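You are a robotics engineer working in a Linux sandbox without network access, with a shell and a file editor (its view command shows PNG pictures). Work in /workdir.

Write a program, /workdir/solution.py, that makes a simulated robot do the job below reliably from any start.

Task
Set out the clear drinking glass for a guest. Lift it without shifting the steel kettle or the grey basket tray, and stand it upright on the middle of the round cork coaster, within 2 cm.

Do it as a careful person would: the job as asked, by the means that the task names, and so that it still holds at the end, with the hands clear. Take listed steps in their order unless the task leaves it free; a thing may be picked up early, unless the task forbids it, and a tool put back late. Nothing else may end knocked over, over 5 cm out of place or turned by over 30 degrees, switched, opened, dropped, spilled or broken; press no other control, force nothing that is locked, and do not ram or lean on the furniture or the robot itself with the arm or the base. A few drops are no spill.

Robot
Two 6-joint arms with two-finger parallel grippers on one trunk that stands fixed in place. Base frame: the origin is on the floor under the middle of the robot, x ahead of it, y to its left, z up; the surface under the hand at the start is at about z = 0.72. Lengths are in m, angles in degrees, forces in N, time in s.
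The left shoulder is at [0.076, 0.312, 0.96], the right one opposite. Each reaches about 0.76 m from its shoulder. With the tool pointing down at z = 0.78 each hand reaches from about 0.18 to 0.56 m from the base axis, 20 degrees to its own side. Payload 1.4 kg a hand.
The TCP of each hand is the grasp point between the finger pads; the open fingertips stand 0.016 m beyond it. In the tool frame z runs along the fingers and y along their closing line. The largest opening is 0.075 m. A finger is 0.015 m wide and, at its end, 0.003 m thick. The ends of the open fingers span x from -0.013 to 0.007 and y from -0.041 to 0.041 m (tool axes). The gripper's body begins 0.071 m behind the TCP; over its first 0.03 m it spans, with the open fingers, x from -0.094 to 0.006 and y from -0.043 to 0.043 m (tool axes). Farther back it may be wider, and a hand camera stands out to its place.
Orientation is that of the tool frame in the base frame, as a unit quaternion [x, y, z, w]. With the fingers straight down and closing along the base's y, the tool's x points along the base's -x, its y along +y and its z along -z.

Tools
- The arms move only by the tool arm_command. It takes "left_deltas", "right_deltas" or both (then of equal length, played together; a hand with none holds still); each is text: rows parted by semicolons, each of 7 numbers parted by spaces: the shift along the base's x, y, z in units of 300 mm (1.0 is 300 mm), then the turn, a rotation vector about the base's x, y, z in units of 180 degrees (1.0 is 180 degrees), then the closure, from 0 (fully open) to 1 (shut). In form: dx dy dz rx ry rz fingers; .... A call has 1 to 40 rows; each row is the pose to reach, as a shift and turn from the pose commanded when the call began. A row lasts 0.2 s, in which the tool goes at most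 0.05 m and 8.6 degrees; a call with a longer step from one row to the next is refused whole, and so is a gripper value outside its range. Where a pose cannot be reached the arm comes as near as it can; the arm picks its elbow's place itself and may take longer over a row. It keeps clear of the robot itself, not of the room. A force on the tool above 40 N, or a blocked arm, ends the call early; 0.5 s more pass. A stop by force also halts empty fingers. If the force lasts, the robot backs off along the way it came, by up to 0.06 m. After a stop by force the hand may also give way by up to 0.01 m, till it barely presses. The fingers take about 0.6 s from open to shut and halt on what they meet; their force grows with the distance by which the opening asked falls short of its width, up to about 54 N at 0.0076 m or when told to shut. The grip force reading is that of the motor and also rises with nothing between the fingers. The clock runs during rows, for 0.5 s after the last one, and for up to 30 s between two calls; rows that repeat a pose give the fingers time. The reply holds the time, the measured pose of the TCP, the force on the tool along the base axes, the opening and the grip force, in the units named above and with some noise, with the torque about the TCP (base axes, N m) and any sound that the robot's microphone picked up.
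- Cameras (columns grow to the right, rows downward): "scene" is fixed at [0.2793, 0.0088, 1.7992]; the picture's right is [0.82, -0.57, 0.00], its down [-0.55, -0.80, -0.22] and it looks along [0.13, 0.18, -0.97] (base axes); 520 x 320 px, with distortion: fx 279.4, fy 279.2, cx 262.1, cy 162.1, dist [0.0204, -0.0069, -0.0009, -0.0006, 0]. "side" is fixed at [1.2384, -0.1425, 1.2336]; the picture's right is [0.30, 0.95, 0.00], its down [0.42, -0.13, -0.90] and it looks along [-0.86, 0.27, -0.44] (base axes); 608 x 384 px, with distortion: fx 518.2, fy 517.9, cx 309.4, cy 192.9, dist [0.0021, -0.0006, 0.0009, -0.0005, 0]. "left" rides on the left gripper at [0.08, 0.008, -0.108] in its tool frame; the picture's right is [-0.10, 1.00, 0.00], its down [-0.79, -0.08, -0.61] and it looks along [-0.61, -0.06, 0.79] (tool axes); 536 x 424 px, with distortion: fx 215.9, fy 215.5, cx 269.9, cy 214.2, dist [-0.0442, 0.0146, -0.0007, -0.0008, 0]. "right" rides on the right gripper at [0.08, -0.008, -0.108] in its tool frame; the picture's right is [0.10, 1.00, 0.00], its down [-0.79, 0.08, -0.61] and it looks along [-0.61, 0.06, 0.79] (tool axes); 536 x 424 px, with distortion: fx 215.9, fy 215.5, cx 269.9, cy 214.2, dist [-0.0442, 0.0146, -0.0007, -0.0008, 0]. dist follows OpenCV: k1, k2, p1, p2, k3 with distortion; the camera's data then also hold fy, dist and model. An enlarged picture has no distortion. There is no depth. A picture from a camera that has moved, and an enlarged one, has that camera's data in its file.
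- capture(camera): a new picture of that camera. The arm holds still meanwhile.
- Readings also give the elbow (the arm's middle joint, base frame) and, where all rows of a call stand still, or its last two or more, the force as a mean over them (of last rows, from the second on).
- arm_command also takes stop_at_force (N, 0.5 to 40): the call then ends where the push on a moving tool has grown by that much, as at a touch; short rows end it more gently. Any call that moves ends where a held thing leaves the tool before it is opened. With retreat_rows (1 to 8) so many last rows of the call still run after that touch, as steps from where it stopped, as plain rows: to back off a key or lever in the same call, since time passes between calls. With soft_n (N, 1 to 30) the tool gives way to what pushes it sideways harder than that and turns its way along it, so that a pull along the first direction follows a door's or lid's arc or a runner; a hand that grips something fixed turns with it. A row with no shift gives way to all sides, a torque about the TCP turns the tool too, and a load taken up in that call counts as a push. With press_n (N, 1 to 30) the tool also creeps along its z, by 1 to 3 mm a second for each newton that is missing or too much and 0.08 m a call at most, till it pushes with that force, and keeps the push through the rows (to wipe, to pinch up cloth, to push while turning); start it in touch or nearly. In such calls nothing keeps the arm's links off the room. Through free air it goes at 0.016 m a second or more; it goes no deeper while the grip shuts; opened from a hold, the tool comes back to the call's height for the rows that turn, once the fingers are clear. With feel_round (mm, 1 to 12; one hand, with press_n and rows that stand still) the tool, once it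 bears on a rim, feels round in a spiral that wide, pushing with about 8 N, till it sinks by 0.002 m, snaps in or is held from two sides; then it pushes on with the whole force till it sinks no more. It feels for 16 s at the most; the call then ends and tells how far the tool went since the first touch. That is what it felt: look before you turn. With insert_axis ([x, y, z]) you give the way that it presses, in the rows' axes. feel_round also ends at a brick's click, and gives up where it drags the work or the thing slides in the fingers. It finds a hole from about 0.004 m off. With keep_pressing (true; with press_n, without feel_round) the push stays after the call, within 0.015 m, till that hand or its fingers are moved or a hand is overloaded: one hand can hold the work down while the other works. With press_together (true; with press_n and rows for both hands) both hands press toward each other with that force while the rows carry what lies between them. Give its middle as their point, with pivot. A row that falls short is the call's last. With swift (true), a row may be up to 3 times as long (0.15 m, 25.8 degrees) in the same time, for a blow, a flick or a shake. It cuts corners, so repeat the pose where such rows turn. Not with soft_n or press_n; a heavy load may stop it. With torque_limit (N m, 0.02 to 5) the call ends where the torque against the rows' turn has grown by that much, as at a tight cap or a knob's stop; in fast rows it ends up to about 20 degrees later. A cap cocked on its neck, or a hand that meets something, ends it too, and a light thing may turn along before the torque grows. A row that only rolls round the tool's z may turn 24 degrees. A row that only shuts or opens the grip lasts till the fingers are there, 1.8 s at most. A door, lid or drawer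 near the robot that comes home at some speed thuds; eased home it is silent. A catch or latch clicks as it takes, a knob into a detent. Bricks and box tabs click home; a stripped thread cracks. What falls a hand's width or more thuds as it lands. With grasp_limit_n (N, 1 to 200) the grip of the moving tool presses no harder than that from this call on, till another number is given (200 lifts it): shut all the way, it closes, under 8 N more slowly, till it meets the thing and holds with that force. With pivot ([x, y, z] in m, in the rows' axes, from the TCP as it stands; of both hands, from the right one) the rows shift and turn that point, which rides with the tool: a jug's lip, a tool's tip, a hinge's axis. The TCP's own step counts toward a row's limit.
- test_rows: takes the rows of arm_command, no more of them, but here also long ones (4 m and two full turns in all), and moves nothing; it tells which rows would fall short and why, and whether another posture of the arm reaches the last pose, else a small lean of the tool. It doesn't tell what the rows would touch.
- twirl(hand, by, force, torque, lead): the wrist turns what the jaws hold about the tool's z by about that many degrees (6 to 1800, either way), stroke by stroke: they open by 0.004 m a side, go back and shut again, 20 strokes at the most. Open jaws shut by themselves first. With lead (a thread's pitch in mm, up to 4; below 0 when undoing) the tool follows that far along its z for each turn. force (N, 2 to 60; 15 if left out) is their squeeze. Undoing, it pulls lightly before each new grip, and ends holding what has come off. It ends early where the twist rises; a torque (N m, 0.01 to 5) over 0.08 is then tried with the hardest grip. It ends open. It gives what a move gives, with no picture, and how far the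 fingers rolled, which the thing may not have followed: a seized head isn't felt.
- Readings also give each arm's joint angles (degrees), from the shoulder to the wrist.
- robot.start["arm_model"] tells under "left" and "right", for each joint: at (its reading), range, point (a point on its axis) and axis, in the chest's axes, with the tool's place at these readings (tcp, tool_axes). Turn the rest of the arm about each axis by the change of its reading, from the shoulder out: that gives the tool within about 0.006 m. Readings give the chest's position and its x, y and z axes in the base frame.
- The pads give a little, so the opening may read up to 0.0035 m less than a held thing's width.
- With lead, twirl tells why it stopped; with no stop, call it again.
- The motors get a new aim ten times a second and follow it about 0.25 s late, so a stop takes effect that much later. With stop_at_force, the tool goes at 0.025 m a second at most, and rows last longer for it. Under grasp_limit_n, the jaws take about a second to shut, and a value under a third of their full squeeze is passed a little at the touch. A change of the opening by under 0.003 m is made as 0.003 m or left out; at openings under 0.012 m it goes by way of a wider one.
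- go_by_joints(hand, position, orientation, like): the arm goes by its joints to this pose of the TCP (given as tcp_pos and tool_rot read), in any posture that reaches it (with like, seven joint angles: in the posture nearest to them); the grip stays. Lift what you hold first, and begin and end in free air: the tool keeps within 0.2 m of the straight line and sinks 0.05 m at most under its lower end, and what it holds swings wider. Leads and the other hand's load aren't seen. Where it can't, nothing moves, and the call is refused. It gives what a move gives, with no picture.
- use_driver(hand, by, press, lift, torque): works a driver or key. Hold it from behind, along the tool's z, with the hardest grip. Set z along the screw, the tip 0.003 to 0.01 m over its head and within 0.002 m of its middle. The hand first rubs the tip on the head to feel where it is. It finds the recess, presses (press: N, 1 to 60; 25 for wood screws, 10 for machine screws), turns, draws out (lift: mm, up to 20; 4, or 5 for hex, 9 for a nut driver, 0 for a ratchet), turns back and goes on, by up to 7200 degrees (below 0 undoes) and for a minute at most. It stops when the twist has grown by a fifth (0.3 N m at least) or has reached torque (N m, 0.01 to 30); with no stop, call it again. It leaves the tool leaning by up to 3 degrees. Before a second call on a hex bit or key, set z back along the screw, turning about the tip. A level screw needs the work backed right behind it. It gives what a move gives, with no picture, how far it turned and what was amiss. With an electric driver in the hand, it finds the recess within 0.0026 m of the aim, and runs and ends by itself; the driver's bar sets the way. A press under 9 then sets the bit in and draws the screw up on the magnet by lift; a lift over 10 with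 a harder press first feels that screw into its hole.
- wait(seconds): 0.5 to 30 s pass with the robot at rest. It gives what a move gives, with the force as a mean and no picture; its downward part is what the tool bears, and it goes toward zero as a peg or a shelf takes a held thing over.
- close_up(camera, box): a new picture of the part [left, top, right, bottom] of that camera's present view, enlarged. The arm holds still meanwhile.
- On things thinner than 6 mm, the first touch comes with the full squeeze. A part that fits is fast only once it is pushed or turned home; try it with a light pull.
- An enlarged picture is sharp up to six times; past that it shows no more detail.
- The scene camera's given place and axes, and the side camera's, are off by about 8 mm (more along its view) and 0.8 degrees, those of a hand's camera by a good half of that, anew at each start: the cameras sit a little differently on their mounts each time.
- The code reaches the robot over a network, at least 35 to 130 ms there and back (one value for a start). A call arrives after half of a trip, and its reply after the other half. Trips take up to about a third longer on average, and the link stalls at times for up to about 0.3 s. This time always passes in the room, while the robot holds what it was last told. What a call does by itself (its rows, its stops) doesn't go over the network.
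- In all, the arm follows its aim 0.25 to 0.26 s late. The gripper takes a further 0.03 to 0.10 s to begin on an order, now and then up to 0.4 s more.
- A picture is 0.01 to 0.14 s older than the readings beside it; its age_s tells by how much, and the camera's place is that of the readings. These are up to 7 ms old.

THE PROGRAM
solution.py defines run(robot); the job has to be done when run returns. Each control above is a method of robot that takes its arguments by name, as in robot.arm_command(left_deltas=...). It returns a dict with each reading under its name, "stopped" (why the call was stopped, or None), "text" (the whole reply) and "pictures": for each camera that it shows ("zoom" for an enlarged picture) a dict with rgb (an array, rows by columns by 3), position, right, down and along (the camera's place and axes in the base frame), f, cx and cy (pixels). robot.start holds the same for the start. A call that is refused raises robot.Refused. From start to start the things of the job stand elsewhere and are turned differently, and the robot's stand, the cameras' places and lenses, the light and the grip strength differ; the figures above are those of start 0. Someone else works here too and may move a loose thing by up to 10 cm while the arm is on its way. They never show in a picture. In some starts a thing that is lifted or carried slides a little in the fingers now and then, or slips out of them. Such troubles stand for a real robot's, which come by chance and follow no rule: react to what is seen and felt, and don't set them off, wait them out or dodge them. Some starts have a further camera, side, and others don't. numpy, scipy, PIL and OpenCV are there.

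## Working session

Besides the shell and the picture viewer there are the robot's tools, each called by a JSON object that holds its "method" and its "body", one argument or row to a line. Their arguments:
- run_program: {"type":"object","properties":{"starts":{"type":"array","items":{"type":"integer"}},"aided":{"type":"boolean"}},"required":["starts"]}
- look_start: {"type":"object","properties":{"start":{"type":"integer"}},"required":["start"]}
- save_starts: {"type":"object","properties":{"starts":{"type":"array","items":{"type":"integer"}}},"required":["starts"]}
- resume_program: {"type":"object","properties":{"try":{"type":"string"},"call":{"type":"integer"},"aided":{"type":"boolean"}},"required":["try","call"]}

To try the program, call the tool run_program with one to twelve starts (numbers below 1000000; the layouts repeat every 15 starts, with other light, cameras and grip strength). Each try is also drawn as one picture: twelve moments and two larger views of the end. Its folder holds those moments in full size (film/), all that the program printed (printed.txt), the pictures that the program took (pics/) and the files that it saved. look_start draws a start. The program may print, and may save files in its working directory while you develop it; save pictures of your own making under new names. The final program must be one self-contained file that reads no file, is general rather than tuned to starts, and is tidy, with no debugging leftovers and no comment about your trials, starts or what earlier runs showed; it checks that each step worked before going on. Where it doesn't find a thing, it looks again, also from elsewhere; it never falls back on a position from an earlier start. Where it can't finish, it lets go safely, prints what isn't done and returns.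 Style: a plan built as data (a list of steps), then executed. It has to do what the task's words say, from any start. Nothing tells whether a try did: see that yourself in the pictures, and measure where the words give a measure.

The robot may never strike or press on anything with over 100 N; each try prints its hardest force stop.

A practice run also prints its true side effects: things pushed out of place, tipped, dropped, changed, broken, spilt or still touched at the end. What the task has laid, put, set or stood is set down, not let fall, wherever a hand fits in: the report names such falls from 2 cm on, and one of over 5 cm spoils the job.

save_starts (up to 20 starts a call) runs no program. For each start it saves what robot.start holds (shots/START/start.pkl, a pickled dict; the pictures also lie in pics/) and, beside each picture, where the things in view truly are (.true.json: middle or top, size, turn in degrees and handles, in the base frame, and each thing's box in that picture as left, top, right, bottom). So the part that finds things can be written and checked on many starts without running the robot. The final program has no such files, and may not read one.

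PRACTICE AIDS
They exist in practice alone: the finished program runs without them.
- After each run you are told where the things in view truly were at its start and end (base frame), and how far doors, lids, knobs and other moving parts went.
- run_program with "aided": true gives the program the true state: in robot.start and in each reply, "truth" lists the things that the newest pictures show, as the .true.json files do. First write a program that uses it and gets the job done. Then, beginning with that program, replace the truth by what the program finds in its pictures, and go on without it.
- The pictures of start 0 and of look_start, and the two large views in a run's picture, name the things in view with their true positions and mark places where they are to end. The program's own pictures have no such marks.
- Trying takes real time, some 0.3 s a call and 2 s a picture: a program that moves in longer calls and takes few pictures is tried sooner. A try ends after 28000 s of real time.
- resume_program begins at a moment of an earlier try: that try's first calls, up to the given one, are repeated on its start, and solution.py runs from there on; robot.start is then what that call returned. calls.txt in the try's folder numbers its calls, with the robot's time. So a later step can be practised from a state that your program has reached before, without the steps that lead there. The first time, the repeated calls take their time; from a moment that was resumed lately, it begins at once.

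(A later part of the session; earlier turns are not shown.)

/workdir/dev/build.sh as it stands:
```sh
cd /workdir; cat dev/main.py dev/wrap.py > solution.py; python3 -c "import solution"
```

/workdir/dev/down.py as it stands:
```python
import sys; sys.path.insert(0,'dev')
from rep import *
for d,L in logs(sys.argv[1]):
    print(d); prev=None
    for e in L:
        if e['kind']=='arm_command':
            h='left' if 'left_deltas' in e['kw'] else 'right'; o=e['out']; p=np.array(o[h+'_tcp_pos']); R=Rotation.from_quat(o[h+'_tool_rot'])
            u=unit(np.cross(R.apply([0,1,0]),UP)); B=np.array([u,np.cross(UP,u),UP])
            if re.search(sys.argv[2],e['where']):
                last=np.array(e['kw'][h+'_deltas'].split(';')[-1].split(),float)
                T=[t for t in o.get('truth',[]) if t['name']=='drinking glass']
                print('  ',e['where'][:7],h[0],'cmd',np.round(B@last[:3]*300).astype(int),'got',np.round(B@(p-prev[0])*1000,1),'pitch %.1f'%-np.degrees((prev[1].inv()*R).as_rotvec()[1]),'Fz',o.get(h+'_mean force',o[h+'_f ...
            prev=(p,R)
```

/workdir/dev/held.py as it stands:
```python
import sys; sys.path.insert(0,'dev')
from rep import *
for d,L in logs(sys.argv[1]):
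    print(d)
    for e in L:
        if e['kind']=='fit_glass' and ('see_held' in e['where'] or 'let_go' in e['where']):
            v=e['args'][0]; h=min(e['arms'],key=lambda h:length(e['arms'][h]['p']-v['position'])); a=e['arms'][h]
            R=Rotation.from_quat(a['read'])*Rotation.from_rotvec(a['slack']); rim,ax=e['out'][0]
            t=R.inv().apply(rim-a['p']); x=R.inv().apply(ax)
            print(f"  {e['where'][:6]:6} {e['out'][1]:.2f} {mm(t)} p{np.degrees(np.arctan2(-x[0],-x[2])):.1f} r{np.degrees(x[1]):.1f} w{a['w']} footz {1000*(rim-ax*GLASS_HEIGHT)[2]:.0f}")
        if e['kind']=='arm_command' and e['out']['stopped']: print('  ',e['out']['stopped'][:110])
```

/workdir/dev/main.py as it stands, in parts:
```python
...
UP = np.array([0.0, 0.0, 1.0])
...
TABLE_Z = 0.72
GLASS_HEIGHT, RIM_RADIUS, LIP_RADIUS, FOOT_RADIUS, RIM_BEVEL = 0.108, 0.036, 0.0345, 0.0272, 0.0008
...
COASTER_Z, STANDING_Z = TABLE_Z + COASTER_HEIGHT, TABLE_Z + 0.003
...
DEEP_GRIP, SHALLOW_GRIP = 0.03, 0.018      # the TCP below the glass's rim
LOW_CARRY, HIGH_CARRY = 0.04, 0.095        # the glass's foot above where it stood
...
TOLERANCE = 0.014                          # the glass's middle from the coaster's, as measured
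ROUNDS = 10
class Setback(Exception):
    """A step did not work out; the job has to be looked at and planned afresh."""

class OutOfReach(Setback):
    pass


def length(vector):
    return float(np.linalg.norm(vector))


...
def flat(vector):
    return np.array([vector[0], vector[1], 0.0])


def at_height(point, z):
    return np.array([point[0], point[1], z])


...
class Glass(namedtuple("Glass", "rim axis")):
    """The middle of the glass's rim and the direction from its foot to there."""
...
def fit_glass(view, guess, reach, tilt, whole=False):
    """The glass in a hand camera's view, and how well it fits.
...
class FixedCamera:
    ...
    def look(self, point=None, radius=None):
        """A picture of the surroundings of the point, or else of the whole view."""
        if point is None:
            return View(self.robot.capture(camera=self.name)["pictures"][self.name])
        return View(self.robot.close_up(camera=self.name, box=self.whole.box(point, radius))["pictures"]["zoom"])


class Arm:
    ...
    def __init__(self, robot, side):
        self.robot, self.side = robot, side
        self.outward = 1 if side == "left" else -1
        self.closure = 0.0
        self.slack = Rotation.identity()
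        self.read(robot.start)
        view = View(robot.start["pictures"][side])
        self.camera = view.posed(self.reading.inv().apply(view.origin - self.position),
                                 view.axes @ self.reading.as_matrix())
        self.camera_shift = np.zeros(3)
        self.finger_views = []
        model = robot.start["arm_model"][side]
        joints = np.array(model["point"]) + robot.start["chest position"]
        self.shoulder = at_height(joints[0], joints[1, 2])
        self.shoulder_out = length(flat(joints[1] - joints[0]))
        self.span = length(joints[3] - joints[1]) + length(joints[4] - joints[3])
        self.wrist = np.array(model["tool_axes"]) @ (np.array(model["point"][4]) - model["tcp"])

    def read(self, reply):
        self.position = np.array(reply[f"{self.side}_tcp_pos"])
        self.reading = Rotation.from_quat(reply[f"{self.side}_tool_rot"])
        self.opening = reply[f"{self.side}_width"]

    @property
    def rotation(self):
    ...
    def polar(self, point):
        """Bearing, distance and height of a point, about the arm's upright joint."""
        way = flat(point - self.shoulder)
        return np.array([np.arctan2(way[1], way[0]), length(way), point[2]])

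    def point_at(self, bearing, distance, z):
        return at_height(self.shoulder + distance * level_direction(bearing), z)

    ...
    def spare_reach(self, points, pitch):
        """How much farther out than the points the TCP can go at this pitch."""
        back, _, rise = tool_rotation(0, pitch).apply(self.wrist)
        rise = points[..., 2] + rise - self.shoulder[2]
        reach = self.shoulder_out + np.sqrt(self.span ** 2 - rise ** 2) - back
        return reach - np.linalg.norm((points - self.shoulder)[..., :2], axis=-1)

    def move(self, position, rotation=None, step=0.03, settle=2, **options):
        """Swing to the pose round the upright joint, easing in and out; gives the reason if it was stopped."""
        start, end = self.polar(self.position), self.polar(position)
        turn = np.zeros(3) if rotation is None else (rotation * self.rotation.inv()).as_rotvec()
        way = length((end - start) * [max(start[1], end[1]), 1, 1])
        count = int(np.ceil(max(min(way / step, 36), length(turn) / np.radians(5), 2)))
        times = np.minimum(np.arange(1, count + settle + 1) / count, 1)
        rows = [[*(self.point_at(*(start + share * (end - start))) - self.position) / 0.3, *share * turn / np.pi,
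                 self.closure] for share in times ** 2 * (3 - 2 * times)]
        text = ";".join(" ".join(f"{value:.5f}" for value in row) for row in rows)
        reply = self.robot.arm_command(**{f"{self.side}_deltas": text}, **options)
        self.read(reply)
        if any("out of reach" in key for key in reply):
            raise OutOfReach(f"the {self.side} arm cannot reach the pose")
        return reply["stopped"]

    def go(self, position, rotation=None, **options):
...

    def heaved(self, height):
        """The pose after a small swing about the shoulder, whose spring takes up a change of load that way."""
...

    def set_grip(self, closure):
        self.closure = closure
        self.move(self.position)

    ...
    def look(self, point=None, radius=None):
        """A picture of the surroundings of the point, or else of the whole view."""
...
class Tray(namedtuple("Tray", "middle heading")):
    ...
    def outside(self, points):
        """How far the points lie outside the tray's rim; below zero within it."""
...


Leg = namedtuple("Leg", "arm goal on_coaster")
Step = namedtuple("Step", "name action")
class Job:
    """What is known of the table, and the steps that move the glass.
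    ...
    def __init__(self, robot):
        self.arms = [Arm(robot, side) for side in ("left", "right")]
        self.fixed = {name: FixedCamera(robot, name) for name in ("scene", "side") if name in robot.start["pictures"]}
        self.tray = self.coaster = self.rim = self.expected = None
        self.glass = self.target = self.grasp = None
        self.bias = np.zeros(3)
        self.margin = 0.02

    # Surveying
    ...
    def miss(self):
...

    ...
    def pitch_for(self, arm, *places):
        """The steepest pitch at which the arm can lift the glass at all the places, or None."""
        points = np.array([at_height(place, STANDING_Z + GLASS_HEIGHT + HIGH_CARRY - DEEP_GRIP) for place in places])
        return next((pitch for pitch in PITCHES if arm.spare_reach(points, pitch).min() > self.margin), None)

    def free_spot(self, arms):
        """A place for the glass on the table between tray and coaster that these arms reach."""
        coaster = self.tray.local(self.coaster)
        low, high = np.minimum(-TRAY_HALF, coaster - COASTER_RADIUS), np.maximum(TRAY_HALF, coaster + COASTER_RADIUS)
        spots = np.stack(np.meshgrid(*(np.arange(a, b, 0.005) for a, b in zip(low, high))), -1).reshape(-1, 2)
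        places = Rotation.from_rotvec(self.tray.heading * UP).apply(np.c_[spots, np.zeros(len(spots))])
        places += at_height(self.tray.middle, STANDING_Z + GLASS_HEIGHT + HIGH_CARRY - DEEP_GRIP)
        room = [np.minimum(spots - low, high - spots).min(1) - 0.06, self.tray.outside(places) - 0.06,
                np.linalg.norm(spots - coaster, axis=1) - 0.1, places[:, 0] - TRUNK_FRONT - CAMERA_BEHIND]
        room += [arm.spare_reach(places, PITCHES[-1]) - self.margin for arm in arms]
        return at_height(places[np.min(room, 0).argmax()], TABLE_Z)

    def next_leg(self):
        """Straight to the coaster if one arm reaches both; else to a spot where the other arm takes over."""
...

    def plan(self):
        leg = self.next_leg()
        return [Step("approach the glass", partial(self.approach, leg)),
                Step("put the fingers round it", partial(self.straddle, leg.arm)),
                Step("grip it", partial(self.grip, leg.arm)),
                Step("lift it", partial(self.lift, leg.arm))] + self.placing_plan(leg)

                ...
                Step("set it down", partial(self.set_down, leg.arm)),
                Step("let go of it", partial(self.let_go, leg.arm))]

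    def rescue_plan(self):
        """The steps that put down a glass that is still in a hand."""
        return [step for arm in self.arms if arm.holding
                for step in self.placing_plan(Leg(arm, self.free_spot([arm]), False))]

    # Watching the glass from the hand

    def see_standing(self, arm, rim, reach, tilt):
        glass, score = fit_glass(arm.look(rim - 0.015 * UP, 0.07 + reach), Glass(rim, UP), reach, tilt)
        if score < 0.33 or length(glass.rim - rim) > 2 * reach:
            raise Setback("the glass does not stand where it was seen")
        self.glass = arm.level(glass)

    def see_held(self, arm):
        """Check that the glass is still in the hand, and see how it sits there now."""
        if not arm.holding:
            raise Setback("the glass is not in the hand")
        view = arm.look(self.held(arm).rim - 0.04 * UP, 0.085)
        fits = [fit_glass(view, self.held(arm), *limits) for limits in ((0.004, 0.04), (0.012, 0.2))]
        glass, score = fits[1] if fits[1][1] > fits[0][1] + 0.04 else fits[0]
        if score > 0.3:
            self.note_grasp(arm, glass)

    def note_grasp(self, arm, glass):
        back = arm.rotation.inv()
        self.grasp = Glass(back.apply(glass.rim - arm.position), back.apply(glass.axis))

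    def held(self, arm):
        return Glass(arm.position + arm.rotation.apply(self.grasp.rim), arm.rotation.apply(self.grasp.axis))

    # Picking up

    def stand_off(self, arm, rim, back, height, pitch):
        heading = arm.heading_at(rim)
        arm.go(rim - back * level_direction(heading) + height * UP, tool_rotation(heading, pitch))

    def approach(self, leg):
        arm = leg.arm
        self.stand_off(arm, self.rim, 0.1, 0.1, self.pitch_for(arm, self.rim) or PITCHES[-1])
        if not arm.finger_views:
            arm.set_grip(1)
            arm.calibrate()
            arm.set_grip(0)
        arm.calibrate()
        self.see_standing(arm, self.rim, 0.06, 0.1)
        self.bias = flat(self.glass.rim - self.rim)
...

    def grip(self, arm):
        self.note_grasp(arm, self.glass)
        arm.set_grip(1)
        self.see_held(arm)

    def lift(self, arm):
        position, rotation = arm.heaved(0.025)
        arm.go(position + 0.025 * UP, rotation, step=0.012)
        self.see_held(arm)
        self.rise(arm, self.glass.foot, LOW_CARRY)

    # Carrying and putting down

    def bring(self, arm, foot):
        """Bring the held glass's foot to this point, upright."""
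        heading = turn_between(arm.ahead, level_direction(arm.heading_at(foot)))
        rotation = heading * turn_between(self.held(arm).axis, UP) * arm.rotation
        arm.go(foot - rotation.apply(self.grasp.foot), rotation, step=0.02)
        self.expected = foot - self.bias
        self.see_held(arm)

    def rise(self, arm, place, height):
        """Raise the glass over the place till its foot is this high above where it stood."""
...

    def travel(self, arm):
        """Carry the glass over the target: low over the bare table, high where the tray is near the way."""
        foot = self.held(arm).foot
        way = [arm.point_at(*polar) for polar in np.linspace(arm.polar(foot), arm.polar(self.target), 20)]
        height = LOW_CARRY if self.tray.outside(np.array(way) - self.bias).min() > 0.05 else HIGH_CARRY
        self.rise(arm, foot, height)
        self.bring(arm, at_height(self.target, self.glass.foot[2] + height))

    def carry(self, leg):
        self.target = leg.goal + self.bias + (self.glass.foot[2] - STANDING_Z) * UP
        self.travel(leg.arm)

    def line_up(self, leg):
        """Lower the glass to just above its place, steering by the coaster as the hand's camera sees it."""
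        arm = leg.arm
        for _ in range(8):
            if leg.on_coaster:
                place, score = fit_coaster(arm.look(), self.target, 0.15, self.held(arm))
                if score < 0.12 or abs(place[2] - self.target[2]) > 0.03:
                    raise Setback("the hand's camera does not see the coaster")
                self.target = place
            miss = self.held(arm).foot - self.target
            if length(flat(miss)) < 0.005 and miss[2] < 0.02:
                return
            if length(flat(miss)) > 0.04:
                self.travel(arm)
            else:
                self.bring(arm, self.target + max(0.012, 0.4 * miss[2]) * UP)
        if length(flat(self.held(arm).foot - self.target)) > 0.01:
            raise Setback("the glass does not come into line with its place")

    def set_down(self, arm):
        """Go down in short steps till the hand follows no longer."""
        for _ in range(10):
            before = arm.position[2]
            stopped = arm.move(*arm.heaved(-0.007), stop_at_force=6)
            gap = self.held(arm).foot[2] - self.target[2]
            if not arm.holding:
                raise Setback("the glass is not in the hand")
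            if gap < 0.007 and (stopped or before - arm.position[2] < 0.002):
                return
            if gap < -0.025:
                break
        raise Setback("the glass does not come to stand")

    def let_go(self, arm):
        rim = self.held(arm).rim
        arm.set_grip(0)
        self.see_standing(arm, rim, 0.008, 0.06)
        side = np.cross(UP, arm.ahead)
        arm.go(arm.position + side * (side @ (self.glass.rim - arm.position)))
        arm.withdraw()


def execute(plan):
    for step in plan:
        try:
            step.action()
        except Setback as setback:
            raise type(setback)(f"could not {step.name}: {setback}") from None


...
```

View /workdir/view/m.png

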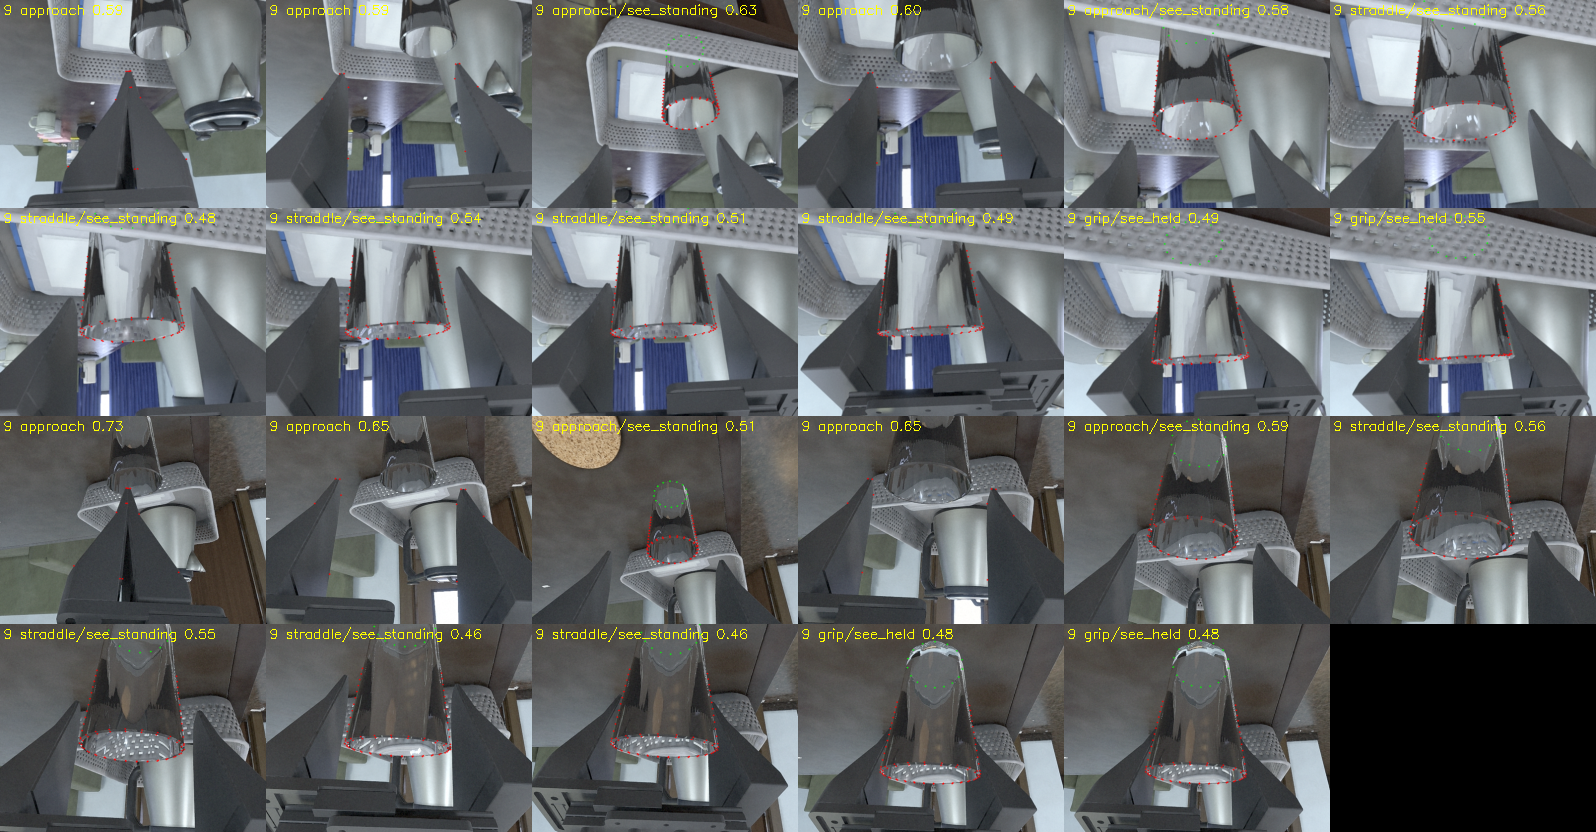

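```bash
cd /workdir; cp dev/main.py dev/main_v1.py; python3 - <<'E'
s=open('dev/main.py').read()
def rep(a,b,n=1):
    global s
    assert s.count(a)>=1,a
    s=s.replace(a,b)
rep('''class OutOfReach(Setback):
    pass


''','')
rep('''        self.closure = 0.0
''','''        self.closure = 0.0
        self.margin = 0.02
''')
rep('''        """How much farther out than the points the TCP can go at this pitch."""''','''        """How much farther out than the points the TCP can go at this pitch, less a margin."""''')
rep('''np.sqrt(self.span ** 2 - rise ** 2) - back
''','''np.sqrt(self.span ** 2 - rise ** 2) - back - self.margin
''')
rep('''        reply = self.robot.arm_command(**{f"{self.side}_deltas": text}, **options)
        self.read(reply)
        if any("out of reach" in key for key in reply):
            raise OutOfReach(f"the {self.side} arm cannot reach the pose")
''','''        reply = self.robot.arm_command(**{f"{self.side}_deltas": text}, **options)
        self.read(reply)
        if any("out of reach" in key for key in reply):
            self.margin += 0.015
            raise Setback(f"the {self.side} arm cannot reach the pose")
''')
rep('''    def set_grip(self, closure):''','''    def sink(self):
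        """Go down in short steps till what the hand holds stands on something, so that the hand follows no longer."""
        stalls = 0
        while stalls < 2 and self.holding and self.position[2] > TABLE_Z + GLASS_HEIGHT / 2:
            before = self.position[2]
            self.move(self.position - 0.006 * UP)
            stalls = stalls + 1 if before - self.position[2] < 0.002 else 0

    def set_grip(self, closure):''')
rep('''        self.bias = np.zeros(3)
        self.margin = 0.02
''','''        self.bias = np.zeros(3)
        self.first_depth = self.noted_opening = 0.0
''')
rep('.min() > self.margin), None)','.min() > 0), None)')
rep('PITCHES[-1]) - self.margin for','PITCHES[-1]) for')
a=s.index('    def plan(self):'); b=s.index('    # Watching the glass from the hand')
s=s[:a]+'''    def carry_height(self, arm, start, end):
        """Low over the bare table, high where the tray is near the way."""
        way = [arm.point_at(*polar) for polar in np.linspace(arm.polar(start), arm.polar(end), 20)]
        return LOW_CARRY if self.tray.outside(np.array(way)).min() > 0.05 else HIGH_CARRY

    def survey_plan(self):
        return [Step("survey the table", self.survey)]

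    def moving_plan(self):
        leg = self.next_leg()
        check = Step("keep a firm hold", self.check_hold)
        steps = [Step("approach the glass", partial(self.approach, leg)),
                 Step("put the fingers round the glass", partial(self.straddle, leg.arm)),
                 Step("grip the glass", partial(self.grip, leg.arm)),
                 Step("lift the glass", partial(self.lift, leg.arm)), check]
        for height in sorted({LOW_CARRY, self.carry_height(leg.arm, self.rim, leg.goal)}):
            steps += [Step("raise the glass", partial(self.rise_in_place, leg.arm, height)), check]
        return steps + self.placing_plan(leg)

    def placing_plan(self, leg):
        return [Step("carry the glass", partial(self.carry, leg)),
                Step("line the glass up", partial(self.line_up, leg)),
                Step("set the glass down", partial(self.set_down, leg.arm)),
                Step("let go of the glass", partial(self.let_go, leg.arm))]

    def put_back_plan(self):
        """Stand a glass that is still in a hand where it came from if that is near, or else on a free spot."""
        for arm in self.arms:
            if arm.holding:
                near = length(flat(self.held(arm).foot - self.glass.foot)) < 0.05
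                goal = at_height(self.rim, STANDING_Z) if near else self.free_spot([arm])
                return self.placing_plan(Leg(arm, goal, False))
        return []

    def release_plan(self):
        """Stand a glass that is still in a hand on whatever is beneath it."""
        return [step for arm in self.arms if arm.holding
                for step in (Step("lower the glass", arm.sink), Step("open the hand", partial(arm.set_grip, 0)))]

'''+s[b:]
a=s.index('    def see_held(self, arm):'); b=s.index('    def held(self, arm):')
s=s[:a]+'''    def see_held(self, arm):
        """Check that the glass is still in the hand, and see how it sits there now."""
        if not arm.holding:
            raise Setback("the glass is not in the hand")
        view = arm.look(self.held(arm).rim - 0.05 * UP, 0.095)
        known = self.held(arm)
        lower = Glass(known.rim + (DEEP_GRIP / 2 - self.depth) * known.axis, known.axis)
        kept, kept_score = fit_glass(view, known, 0.004, 0.04, whole=True)
        slid, slid_score = fit_glass(view, lower, (0.004, 0.008, 0.02), 0.2, whole=True)
        if slid_score > max(kept_score + 0.1, 0.3):
            self.note_grasp(arm, slid)
        elif kept_score > 0.3:
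            self.note_grasp(arm, kept)
        elif arm.opening > self.noted_opening + 0.001:
            # The glass widens upward, so jaws that have been pushed apart hold it near its rim.
            self.note_grasp(arm, Glass(arm.position, known.axis))

    def note_grasp(self, arm, glass):
        back = arm.rotation.inv()
        self.grasp = Glass(back.apply(glass.rim - arm.position), back.apply(glass.axis))
        self.noted_opening = arm.opening

    @property
    def depth(self):
        """How far below its rim the glass is held."""
        return self.grasp.rim @ self.grasp.axis

    def check_hold(self):
        if self.depth < self.first_depth / 2:
            raise Setback("the glass has slid down in the fingers")

'''+s[b:]
a=s.index('    def grip(self, arm):'); b=s.index('    # Carrying and putting down')
s=s[:a]+'''    def grip(self, arm):
        self.note_grasp(arm, self.glass)
        self.first_depth = self.depth
        arm.set_grip(1)
        self.see_held(arm)

    def lift(self, arm):
        position, rotation = arm.heaved(0.025)
        arm.go(position + 0.025 * UP, rotation, step=0.012)
        self.see_held(arm)

    def rise_in_place(self, arm, height):
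        self.rise(arm, self.glass.foot, height)

'''+s[b:]
a=s.index('    def travel(self, arm):'); b=s.index('    def line_up(self, leg):')
s=s[:a]+'''    def travel(self, arm):
        """Carry the glass over the target, unless it is about there."""
        foot = self.held(arm).foot
        if length(flat(foot - self.target)) < 0.04:
            return False
        height = self.carry_height(arm, foot - self.bias, self.target - self.bias)
        self.rise(arm, foot, height)
        self.bring(arm, at_height(self.target, self.glass.foot[2] + height))
        return True

    def carry(self, leg):
        self.target = leg.goal + self.bias + (self.glass.foot[2] - STANDING_Z) * UP
        self.travel(leg.arm)

'''+s[b:]
rep('''            if length(flat(miss)) > 0.04:
                self.travel(arm)
            else:
                self.bring''','''            if not self.travel(arm):
                self.bring''')
a=s.index('    def set_down(self, arm):'); b=s.index('    def let_go(self, arm):')
s=s[:a]+'''    def set_down(self, arm):
        for _ in range(2):
            arm.sink()
            self.see_held(arm)
            if self.held(arm).foot[2] < self.target[2] + 0.01:
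                return
        raise Setback("the glass is caught above its place")

'''+s[b:]
a=s.index('def execute(plan):')
s=s[:a]+'''def execute(robot, plan):
    """Take the steps in turn, and tell whether all of them worked."""
    for step in plan:
        try:
            step.action()
        except (Setback, robot.Refused) as setback:
            print(f"Could not {step.name}: {setback}.")
            return False
    return True


def run(robot):
    job = Job(robot)
    surveyed = execute(robot, job.survey_plan())
    for _ in range(ROUNDS):
        if not surveyed or job.miss() < TOLERANCE:
            break
        for plan in (job.moving_plan, job.put_back_plan, job.put_back_plan, job.release_plan):
            if execute(robot, plan()):
                break
        surveyed = execute(robot, job.survey_plan())
    if not surveyed:
        print("Not done: the glass is not seen standing on the coaster.")
    elif job.miss() < TOLERANCE:
        print(f"Done: the glass stands on the coaster, about {1000 * job.miss():.0f} mm from its middle.")
    else:
        print(f"Not done: the glass stands about {1000 * job.miss():.0f} mm from the middle of the coaster.")
'''
open('dev/main.py','w').write(s)
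E
sh dev/build.sh
```

```text
(no output)
```

{"method": "run_program", "body": {
  "starts": [1,9,13,12,6,10],
  "aided": true
}}

```text
start 1: the program ran to its end; ended at 135 s after 96 calls; force stops 0; side effects: none; picture: runs/012_start1/film.png
truly, at the start (base frame, m): drinking glass middle [0.624, 0.086, 0.777], turned -35.0 degrees; coaster top [0.617, -0.234, 0.726], turned 101.0 degrees; steel kettle middle [0.779, 0.118, 0.814], turned -28.0 degrees; left zip lip middle [0.604, -0.019, 0.726], turned -41.0 degrees; coaster middle [0.617, -0.234, 0.723], turned 101.0 degrees; middle zip lip middle [0.649, -0.058, 0.726], turned -41.0 degrees; kettle lid middle [0.762, 0.127, 0.899], turned to -0.0 degrees (shut 0.0, open 82.0); clear zip bag middle [0.69, -0.01, 0.729]; paper napkin middle [0.688, -0.009, 0.724], its own corners [[0.619, -0.001, 0.724], [0.711, -0.075, 0.724], [0.757, -0.018, 0.724], [0.665, 0.056, 0.724]], 100% lying open; paper napkin middle [0.688, -0.014, 0.725], its own corners [[0.619, -0.008, 0.724], [0.713, -0.079, 0.725], [0.758, -0.02, 0.725], [0.664, 0.051, 0.725]], 100% lying open
truly, at the end (base frame, m): drinking glass middle [0.616, -0.236, 0.78], turned -80.0 degrees; coaster top [0.618, -0.234, 0.726], turned 101.0 degrees; steel kettle middle [0.779, 0.118, 0.814], turned -28.0 degrees
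truly, parts that move: kettle lid turns from 0 (shut) to 82 (open) degrees: -0 at the start, -0 to -0 on the way, -0 at the end; kettle switch turns from 0 (shut) to 14 (open) degrees: 0 at the start, 0 to 0 on the way, 0 at the end
Done: the glass stands on the coaster, about 3 mm from its middle.

start 9: the program ran to its end; ended at 155 s after 107 calls; force stops 0; side effects: none; picture: runs/012_start9/film.png
truly, at the start (base frame, m): drinking glass middle [0.589, 0.121, 0.777], turned -35.0 degrees; coaster top [0.424, -0.231, 0.726], turned -127.0 degrees; steel kettle middle [0.743, 0.154, 0.814], turned -28.0 degrees; coaster middle [0.424, -0.231, 0.723], turned -127.0 degrees; left zip lip middle [0.569, 0.017, 0.726], turned -41.0 degrees; middle zip lip middle [0.613, -0.022, 0.726], turned -41.0 degrees; right zip lip middle [0.658, -0.061, 0.726], turned -41.0 degrees; clear zip bag middle [0.655, 0.025, 0.729]; paper napkin middle [0.653, 0.022, 0.725], its own corners [[0.584, 0.028, 0.724], [0.678, -0.043, 0.725], [0.722, 0.016, 0.725], [0.628, 0.087, 0.725]], 100% lying open
truly, at the end (base frame, m): drinking glass middle [0.424, -0.232, 0.78], turned -69.0 degrees; coaster top [0.425, -0.231, 0.726], turned -127.0 degrees; steel kettle middle [0.743, 0.154, 0.814], turned -28.0 degrees; coaster middle [0.425, -0.231, 0.723], turned -127.0 degrees
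truly, parts that move: kettle lid turns from 0 (shut) to 82 (open) degrees: -0 at the start, -0 to -0 on the way, -0 at the end; kettle switch turns from 0 (shut) to 14 (open) degrees: 0 at the start, 0 to 0 on the way, 0 at the end
Could not approach the glass: the glass does not stand where it was seen.
Done: the glass stands on the coaster, about 3 mm from its middle.

start 13: the program ran to its end; ended at 79 s after 59 calls; force stops 0; side effects: none; picture: runs/012_start13/film.png
truly, at the start (base frame, m): drinking glass middle [0.553, 0.157, 0.777], turned -35.0 degrees; coaster top [0.385, -0.13, 0.726], turned 0.0 degrees; steel kettle middle [0.708, 0.189, 0.814], turned -28.0 degrees; coaster middle [0.385, -0.13, 0.723], turned 0.0 degrees; left zip lip middle [0.533, 0.052, 0.726], turned -41.0 degrees; middle zip lip middle [0.578, 0.013, 0.726], turned -41.0 degrees; clear zip bag middle [0.619, 0.06, 0.729]; paper napkin middle [0.618, 0.057, 0.725], its own corners [[0.548, 0.063, 0.724], [0.643, -0.008, 0.725], [0.687, 0.051, 0.725], [0.593, 0.122, 0.725]], 100% lying open; paper napkin middle [0.627, 0.061, 0.724], its own corners [[0.559, 0.076, 0.724], [0.643, -0.007, 0.724], [0.695, 0.045, 0.724], [0.612, 0.128, 0.724]], 100% lying open
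truly, at the end (base frame, m): drinking glass middle [0.386, -0.133, 0.78], turned -72.0 degrees; coaster top [0.386, -0.132, 0.726], turned 1.0 degrees; steel kettle middle [0.708, 0.189, 0.814], turned -28.0 degrees
truly, parts that move: kettle lid turns from 0 (shut) to 82 (open) degrees: -0 at the start, -0 to -0 on the way, -0 at the end; kettle switch turns from 0 (shut) to 14 (open) degrees: 0 at the start, 0 to 0 on the way, 0 at the end
Done: the glass stands on the coaster, about 1 mm from its middle.

start 12: the program ran to its end; ended at 77 s after 57 calls; force stops 0; side effects: none; picture: runs/012_start12/film.png
truly, at the start (base frame, m): drinking glass middle [0.589, 0.121, 0.777], turned -35.0 degrees; coaster top [0.483, -0.08, 0.726], turned -150.0 degrees; steel kettle middle [0.743, 0.154, 0.814], turned -28.0 degrees; coaster middle [0.483, -0.08, 0.723], turned -150.0 degrees; left zip lip middle [0.569, 0.017, 0.726], turned -41.0 degrees; middle zip lip middle [0.613, -0.022, 0.726], turned -41.0 degrees; clear zip bag middle [0.655, 0.025, 0.729]; paper napkin middle [0.653, 0.022, 0.725], its own corners [[0.584, 0.028, 0.724], [0.678, -0.043, 0.725], [0.722, 0.016, 0.725], [0.628, 0.087, 0.725]], 100% lying open
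truly, at the end (base frame, m): drinking glass middle [0.486, -0.084, 0.78], turned -58.0 degrees; coaster top [0.484, -0.081, 0.726], turned -150.0 degrees; steel kettle middle [0.743, 0.154, 0.814], turned -28.0 degrees
truly, parts that move: kettle lid turns from 0 (shut) to 82 (open) degrees: -0 at the start, -0 to -0 on the way, -0 at the end; kettle switch turns from 0 (shut) to 14 (open) degrees: 0 at the start, 0 to 0 on the way, 0 at the end
Done: the glass stands on the coaster, about 6 mm from its middle.

start 6: the program ran to its end; ended at 69 s after 54 calls; force stops 0; side effects: none; picture: runs/012_start6/film.png
truly, at the start (base frame, m): drinking glass middle [0.552, -0.331, 0.777], turned -80.0 degrees; coaster top [0.282, -0.387, 0.726], turned -1.0 degrees; steel kettle middle [0.684, -0.417, 0.814], turned -73.0 degrees; coaster middle [0.282, -0.387, 0.723], turned -1.0 degrees; clear zip bag middle [0.531, -0.445, 0.729]; paper napkin middle [0.527, -0.447, 0.725], its own corners [[0.482, -0.393, 0.724], [0.499, -0.51, 0.725], [0.572, -0.5, 0.725], [0.555, -0.383, 0.725]], 100% lying open; paper napkin middle [0.53, -0.443, 0.724], its own corners [[0.487, -0.389, 0.724], [0.499, -0.506, 0.724], [0.573, -0.498, 0.724], [0.56, -0.381, 0.724]], 100% lying open; paper napkin middle [0.536, -0.451, 0.724], its own corners [[0.499, -0.392, 0.724], [0.499, -0.51, 0.724], [0.573, -0.51, 0.724], [0.573, -0.392, 0.724]], 100% lying open; kettle lid middle [0.679, -0.399, 0.899], turned to -0.0 degrees (shut 0.0, open 82.0); grey basket tray middle [0.606, -0.411, 0.754], turned -86.0 degrees; kettle switch middle [0.707, -0.491, 0.905], turned to 0.0 degrees (shut 0.0, open 14.0)
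truly, at the end (base frame, m): drinking glass middle [0.284, -0.39, 0.78], turned -134.0 degrees; coaster top [0.284, -0.388, 0.726], turned 0.0 degrees; steel kettle middle [0.684, -0.417, 0.814], turned -73.0 degrees; coaster middle [0.284, -0.388, 0.723], turned 0.0 degrees; middle zip lip middle [0.468, -0.45, 0.726], turned -86.0 degrees; left zip lip middle [0.464, -0.39, 0.726], turned -86.0 degrees; left bag zip middle [0.464, -0.39, 0.724], turned -86.0 degrees; clear zip bag middle [0.531, -0.445, 0.729]; paper napkin middle [0.527, -0.447, 0.725], its own corners [[0.482, -0.393, 0.724], [0.499, -0.51, 0.725], [0.572, -0.5, 0.725], [0.555, -0.383, 0.725]], 100% lying open; paper napkin middle [0.53, -0.443, 0.724], its own corners [[0.487, -0.389, 0.724], [0.499, -0.506, 0.724], [0.573, -0.498, 0.724], [0.56, -0.381, 0.724]], 100% lying open; paper napkin middle [0.536, -0.451, 0.724], its own corners [[0.499, -0.392, 0.724], [0.499, -0.51, 0.724], [0.573, -0.51, 0.724], [0.573, -0.392, 0.724]], 100% lying open
truly, parts that move: kettle lid turns from 0 (shut) to 82 (open) degrees: -0 at the start, -0 to -0 on the way, -0 at the end; kettle switch turns from 0 (shut) to 14 (open) degrees: 0 at the start, 0 to 0 on the way, 0 at the end
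Done: the glass stands on the coaster, about 1 mm from its middle.

start 10: the program ran to its end; ended at 72 s after 53 calls; force stops 0; side effects: none; picture: runs/012_start10/film.png
truly, at the start (base frame, m): drinking glass middle [0.518, 0.121, 0.777], turned -35.0 degrees; coaster top [0.421, -0.182, 0.726], turned -12.0 degrees; steel kettle middle [0.673, 0.154, 0.814], turned -28.0 degrees; coaster middle [0.421, -0.182, 0.723], turned -12.0 degrees; left zip lip middle [0.498, 0.017, 0.726], turned -41.0 degrees; middle zip lip middle [0.543, -0.022, 0.726], turned -41.0 degrees; right zip lip middle [0.588, -0.061, 0.726], turned -41.0 degrees; clear zip bag middle [0.584, 0.025, 0.729]; paper napkin middle [0.582, 0.022, 0.725], its own corners [[0.513, 0.028, 0.724], [0.607, -0.043, 0.725], [0.652, 0.016, 0.725], [0.557, 0.087, 0.725]], 100% lying open; paper napkin middle [0.592, 0.025, 0.724], its own corners [[0.524, 0.041, 0.724], [0.608, -0.043, 0.724], [0.66, 0.01, 0.724], [0.576, 0.093, 0.724]], 100% lying open
truly, at the end (base frame, m): drinking glass middle [0.423, -0.184, 0.78], turned -67.0 degrees; coaster top [0.421, -0.182, 0.726], turned -12.0 degrees; steel kettle middle [0.673, 0.154, 0.814], turned -28.0 degrees
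truly, parts that move: kettle lid turns from 0 (shut) to 82 (open) degrees: -0 at the start, -0 to -0 on the way, -0 at the end; kettle switch turns from 0 (shut) to 14 (open) degrees: 0 at the start, 0 to 0 on the way, 0 at the end
Done: the glass stands on the coaster, about 3 mm from its middle.
```

```bash
cd /workdir; python3 dev/down.py '012_start1[23]' 'set_down|let_go|^$|sink' | cut -c1-150; python3 dev/down.py '012_start6' 'lift|rise|line_up|set_down|let_go' | cut -c1-150;  python3 dev/held.py '012_start[19]' | awk 'NR%2==0' | head -40
```

```text
012_start12
   set_dow l cmd [ 0  0 -6] got [-0.  -0.3 -4.5] pitch -0.0 Fz 0.61  ([0.483, -0.082, 0.792], 1)
   set_dow l cmd [ 0  0 -6] got [-0.7 -0.4 -7.1] pitch -0.2 Fz 0.27  ([0.482, -0.081, 0.785], 1)
   set_dow l cmd [ 0  0 -6] got [ 0.8  0.  -4.2] pitch 0.3 Fz 0.75  ([0.483, -0.082, 0.781], 1)
   set_dow l cmd [ 0  0 -6] got [ 2.  -0.3 -0.2] pitch 0.7 Fz 1.67  ([0.484, -0.083, 0.781], 1)
   set_dow l cmd [ 0  0 -6] got [ 1.6  0.1 -0.3] pitch 0.6 Fz 3.55  ([0.485, -0.084, 0.78], 1)
   let_go l cmd [0 0 0] got [ 2.7 -0.  -4.3] pitch 0.5 Fz 1.77  ([0.486, -0.084, 0.78], 0)
   let_go l cmd [0 0 0] got [-0.1  0.2 -0.2] pitch -0.0 Fz 1.28  ([0.486, -0.084, 0.78], 0)
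   let_go l cmd [-35   0  70] got [-34.    1.2  58. ] pitch -0.6 Fz -0.8  ([0.486, -0.084, 0.78], 0)
   let_go l cmd [-35   0  70] got [-34.4   1.2  69.8] pitch -0.0 Fz 0.3  ([0.486, -0.084, 0.78], 0)
012_start13
   set_dow l cmd [ 0  0 -6] got [ 2.1 -0.  -2.6] pitch 0.4 Fz 0.66  ([0.384, -0.132, 0.791], 1)
   set_dow l cmd [ 0  0 -6] got [-0.1 -0.4 -6.7] pitch -0.1 Fz 0.16  ([0.384, -0.131, 0.784], 1)
   set_dow l cmd [ 0  0 -6] got [-0.2  0.1 -3.8] pitch 0.1 Fz 1.07  ([0.384, -0.131, 0.78], 1)
   set_dow l cmd [ 0  0 -6] got [ 0.5  0.1 -0.4] pitch 0.2 Fz 3.11  ([0.384, -0.132, 0.78], 1)
   set_dow l cmd [ 0  0 -6] got [ 1.  -0.1 -0.4] pitch 0.2 Fz 5.18  ([0.385, -0.133, 0.78], 1)
   let_go l cmd [0 0 0] got [ 2.4 -0.  -7.4] pitch 0.7 Fz 2.15  ([0.386, -0.133, 0.78], 0)
   let_go l cmd [0 0 0] got [ 0.   0.  -0.1] pitch -0.0 Fz 1.63  ([0.386, -0.133, 0.78], 0)
   let_go l cmd [-35   0  70] got [-31.2   1.   61.3] pitch 0.0 Fz -0.1  ([0.386, -0.133, 0.78], 0)
   let_go l cmd [-35   0  70] got [-35.5  -0.   68.9] pitch -0.0 Fz 0.0  ([0.386, -0.133, 0.78], 0)
012_start6
   lift r cmd [ 7  0 50] got [-3.9  0.6 28.8] pitch -0.5 Fz -4.92  ([0.548, -0.33, 0.805], 1)
   rise_in r cmd [ 4 -1 11] got [ 3.7 -0.6  9.5] pitch 0.7 Fz -4.38  ([0.552, -0.33, 0.815], 0)
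   rise_in r cmd [ 0  0 57] got [ 3.5  0.5 56.9] pitch 0.6 Fz -3.46  ([0.556, -0.329, 0.872], 0)
   line_up r cmd [  8 -17 -70] got [  6.1 -19.2 -67.8] pitch -1.2 Fz 0.96  ([0.281, -0.396, 0.819], 1)
   line_up r cmd [ -6   2 -24] got [ -7.    2.8 -23.7] pitch -0.4 Fz 0.37  ([0.279, -0.389, 0.795], 2)
   set_dow r cmd [ 0  0 -6] got [ 0.1 -0.6 -6.5] pitch 0.1 Fz 0.98  ([0.279, -0.389, 0.789], 2)
   set_dow r cmd [ 0  0 -6] got [ 0.4 -0.3 -6.8] pitch 0.1 Fz 0.39  ([0.28, -0.389, 0.782], 2)
   set_dow r cmd [ 0  0 -6] got [ 0.8  0.8 -1.8] pitch 0.2 Fz 7.82  ([0.28, -0.39, 0.781], 2)
   set_dow r cmd [ 0  0 -6] got [ 6.8  1.6 -0.6] pitch 1.7 Fz 11.12  ([0.283, -0.392, 0.781], 4)
   let_go r cmd [0 0 0] got [-0.4 -0.3 -3.9] pitch -0.2 Fz 4.85  ([0.284, -0.39, 0.78], 0)
   let_go r cmd [0 4 0] got [-2.6  3.3 -2.9] pitch -0.4 Fz 0.29  ([0.284, -0.39, 0.78], 0)
   let_go r cmd [ 0  0 70] got [-1.5 -1.8 65.5] pitch -0.5 Fz -2.5  ([0.284, -0.39, 0.78], 0)
   let_go r cmd [ 0  0 70] got [ 0.6  1.9 69.3] pitch -0.0 Fz -2.3  ([0.284, -0.39, 0.78], 0)
  grip/s 0.44 [-19.1, -0.7, -22.7] p37.5 r-1.0 w0.067 footz 733
  lift/s 0.48 [-19.5, -0.7, -22.5] p37.3 r-0.9 w0.067 footz 747
  rise_i 0.57 [-18.4, -0.7, -23.3] p37.7 r-1.4 w0.067 footz 775
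  rise_i 0.58 [-18.3, -0.7, -23.4] p37.9 r-1.3 w0.067 footz 831
  carry/ 0.59 [-18.1, -0.8, -23.8] p37.6 r-1.4 w0.067 footz 825
  line_u 0.59 [-17.6, -0.9, -24.7] p37.0 r-0.7 w0.0666 footz 783
  line_u 0.60 [-17.5, -1.0, -24.7] p36.9 r-0.8 w0.0666 footz 752
  line_u 0.61 [-17.5, -0.8, -24.8] p36.9 r-0.7 w0.0666 footz 741
  set_do 0.58 [-17.6, -0.9, -24.7] p36.9 r-0.8 w0.0666 footz 732
  let_go 0.57 [-11.5, 0.0, -25.8] p39.4 r-0.5 w0.075 footz 732
  grip/s 0.48 [-8.4, -0.2, -27.8] p30.7 r-0.2 w0.067 footz 721
  lift/s 0.52 [-8.3, -0.1, -27.8] p30.6 r0.0 w0.067 footz 749
  rise_i 0.51 [-8.4, -0.1, -27.8] p30.5 r-0.2 w0.067 footz 757
  carry/ 0.47 [-8.6, -0.1, -27.6] p30.6 r-0.1 w0.067 footz 776
  line_u 0.46 [-9.1, -0.4, -27.3] p30.7 r-0.4 w0.067 footz 751
  line_u 0.48 [-8.9, -0.3, -27.5] p30.7 r-0.3 w0.067 footz 740
  set_do 0.41 [-11.5, 1.1, -25.1] p30.4 r-0.3 w0.067 footz 726
012_start9
  grip/s 0.52 [-19.5, -1.3, -18.1] p41.0 r-0.8 w0.0677 footz 720
  lift/s 0.59 [-20.0, -1.3, -17.7] p40.9 r-0.6 w0.0677 footz 742
  rise_i 0.59 [-20.8, -1.1, -17.0] p40.9 r-0.6 w0.0677 footz 765
  rise_i 0.56 [-21.0, -1.1, -16.7] p41.0 r-0.6 w0.0677 footz 814
  carry/ 0.63 [-21.0, -2.0, -17.0] p41.3 r-1.1 w0.0677 footz 832
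  line_u 0.64 [-21.2, -2.4, -16.6] p41.4 r-1.3 w0.0677 footz 768
  line_u 0.64 [-20.6, -1.8, -16.2] p41.8 r-0.6 w0.0674 footz 738
  set_do 0.62 [-20.6, -2.4, -16.1] p41.8 r-1.1 w0.0674 footz 721
  grip/s 0.58 [-10.5, 0.1, -27.9] p30.0 r1.2 w0.0665 footz 726
  lift/s 0.58 [-10.4, 0.1, -28.0] p29.9 r1.2 w0.0665 footz 752
  rise_i 0.57 [-10.4, 0.0, -28.0] p29.9 r1.1 w0.0665 footz 763
  carry/ 0.51 [-8.5, 0.6, -31.9] p28.2 r2.1 w0.0655 footz 780
  line_u 0.57 [-8.2, 0.6, -32.1] p28.1 r2.2 w0.0655 footz 758
  line_u 0.56 [-8.3, 0.5, -32.1] p27.9 r2.2 w0.0655 footz 743
  set_do 0.53 [-8.0, 0.5, -32.4] p28.1 r2.3 w0.0655 footz 729
  let_go 0.48 [-8.5, 1.2, -37.4] p29.7 r2.3 w0.0749 footz 729
```

```bash
cd /workdir; python3 - <<'E'
s=open('dev/main.py').read()
a=s.index('    def sink(self):'); b=s.index('    def set_grip(self, closure):')
s=s[:a]+'''    def sink(self):
        """Go down in short steps till what the hand holds stands on something, so that the hand follows no longer."""
        stalls, free = 0, self.upward_force
        while stalls < 2 and self.holding and self.position[2] > TABLE_Z + GLASS_HEIGHT / 2:
            before = self.position[2]
            self.move(self.position - 0.006 * UP)
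            if before - self.position[2] > 0.002:
                stalls, free = 0, self.upward_force
            else:
                stalls += 2 if self.upward_force > free + 4 else 1

'''+s[b:]
s=s.replace('''        self.opening = reply[f"{self.side}_width"]
''','''        self.opening = reply[f"{self.side}_width"]
        self.upward_force = reply[f"{self.side}_force"][2]
''')
open('dev/main.py','w').write(s)
E
sh dev/build.sh
```

```text
(no output)
```

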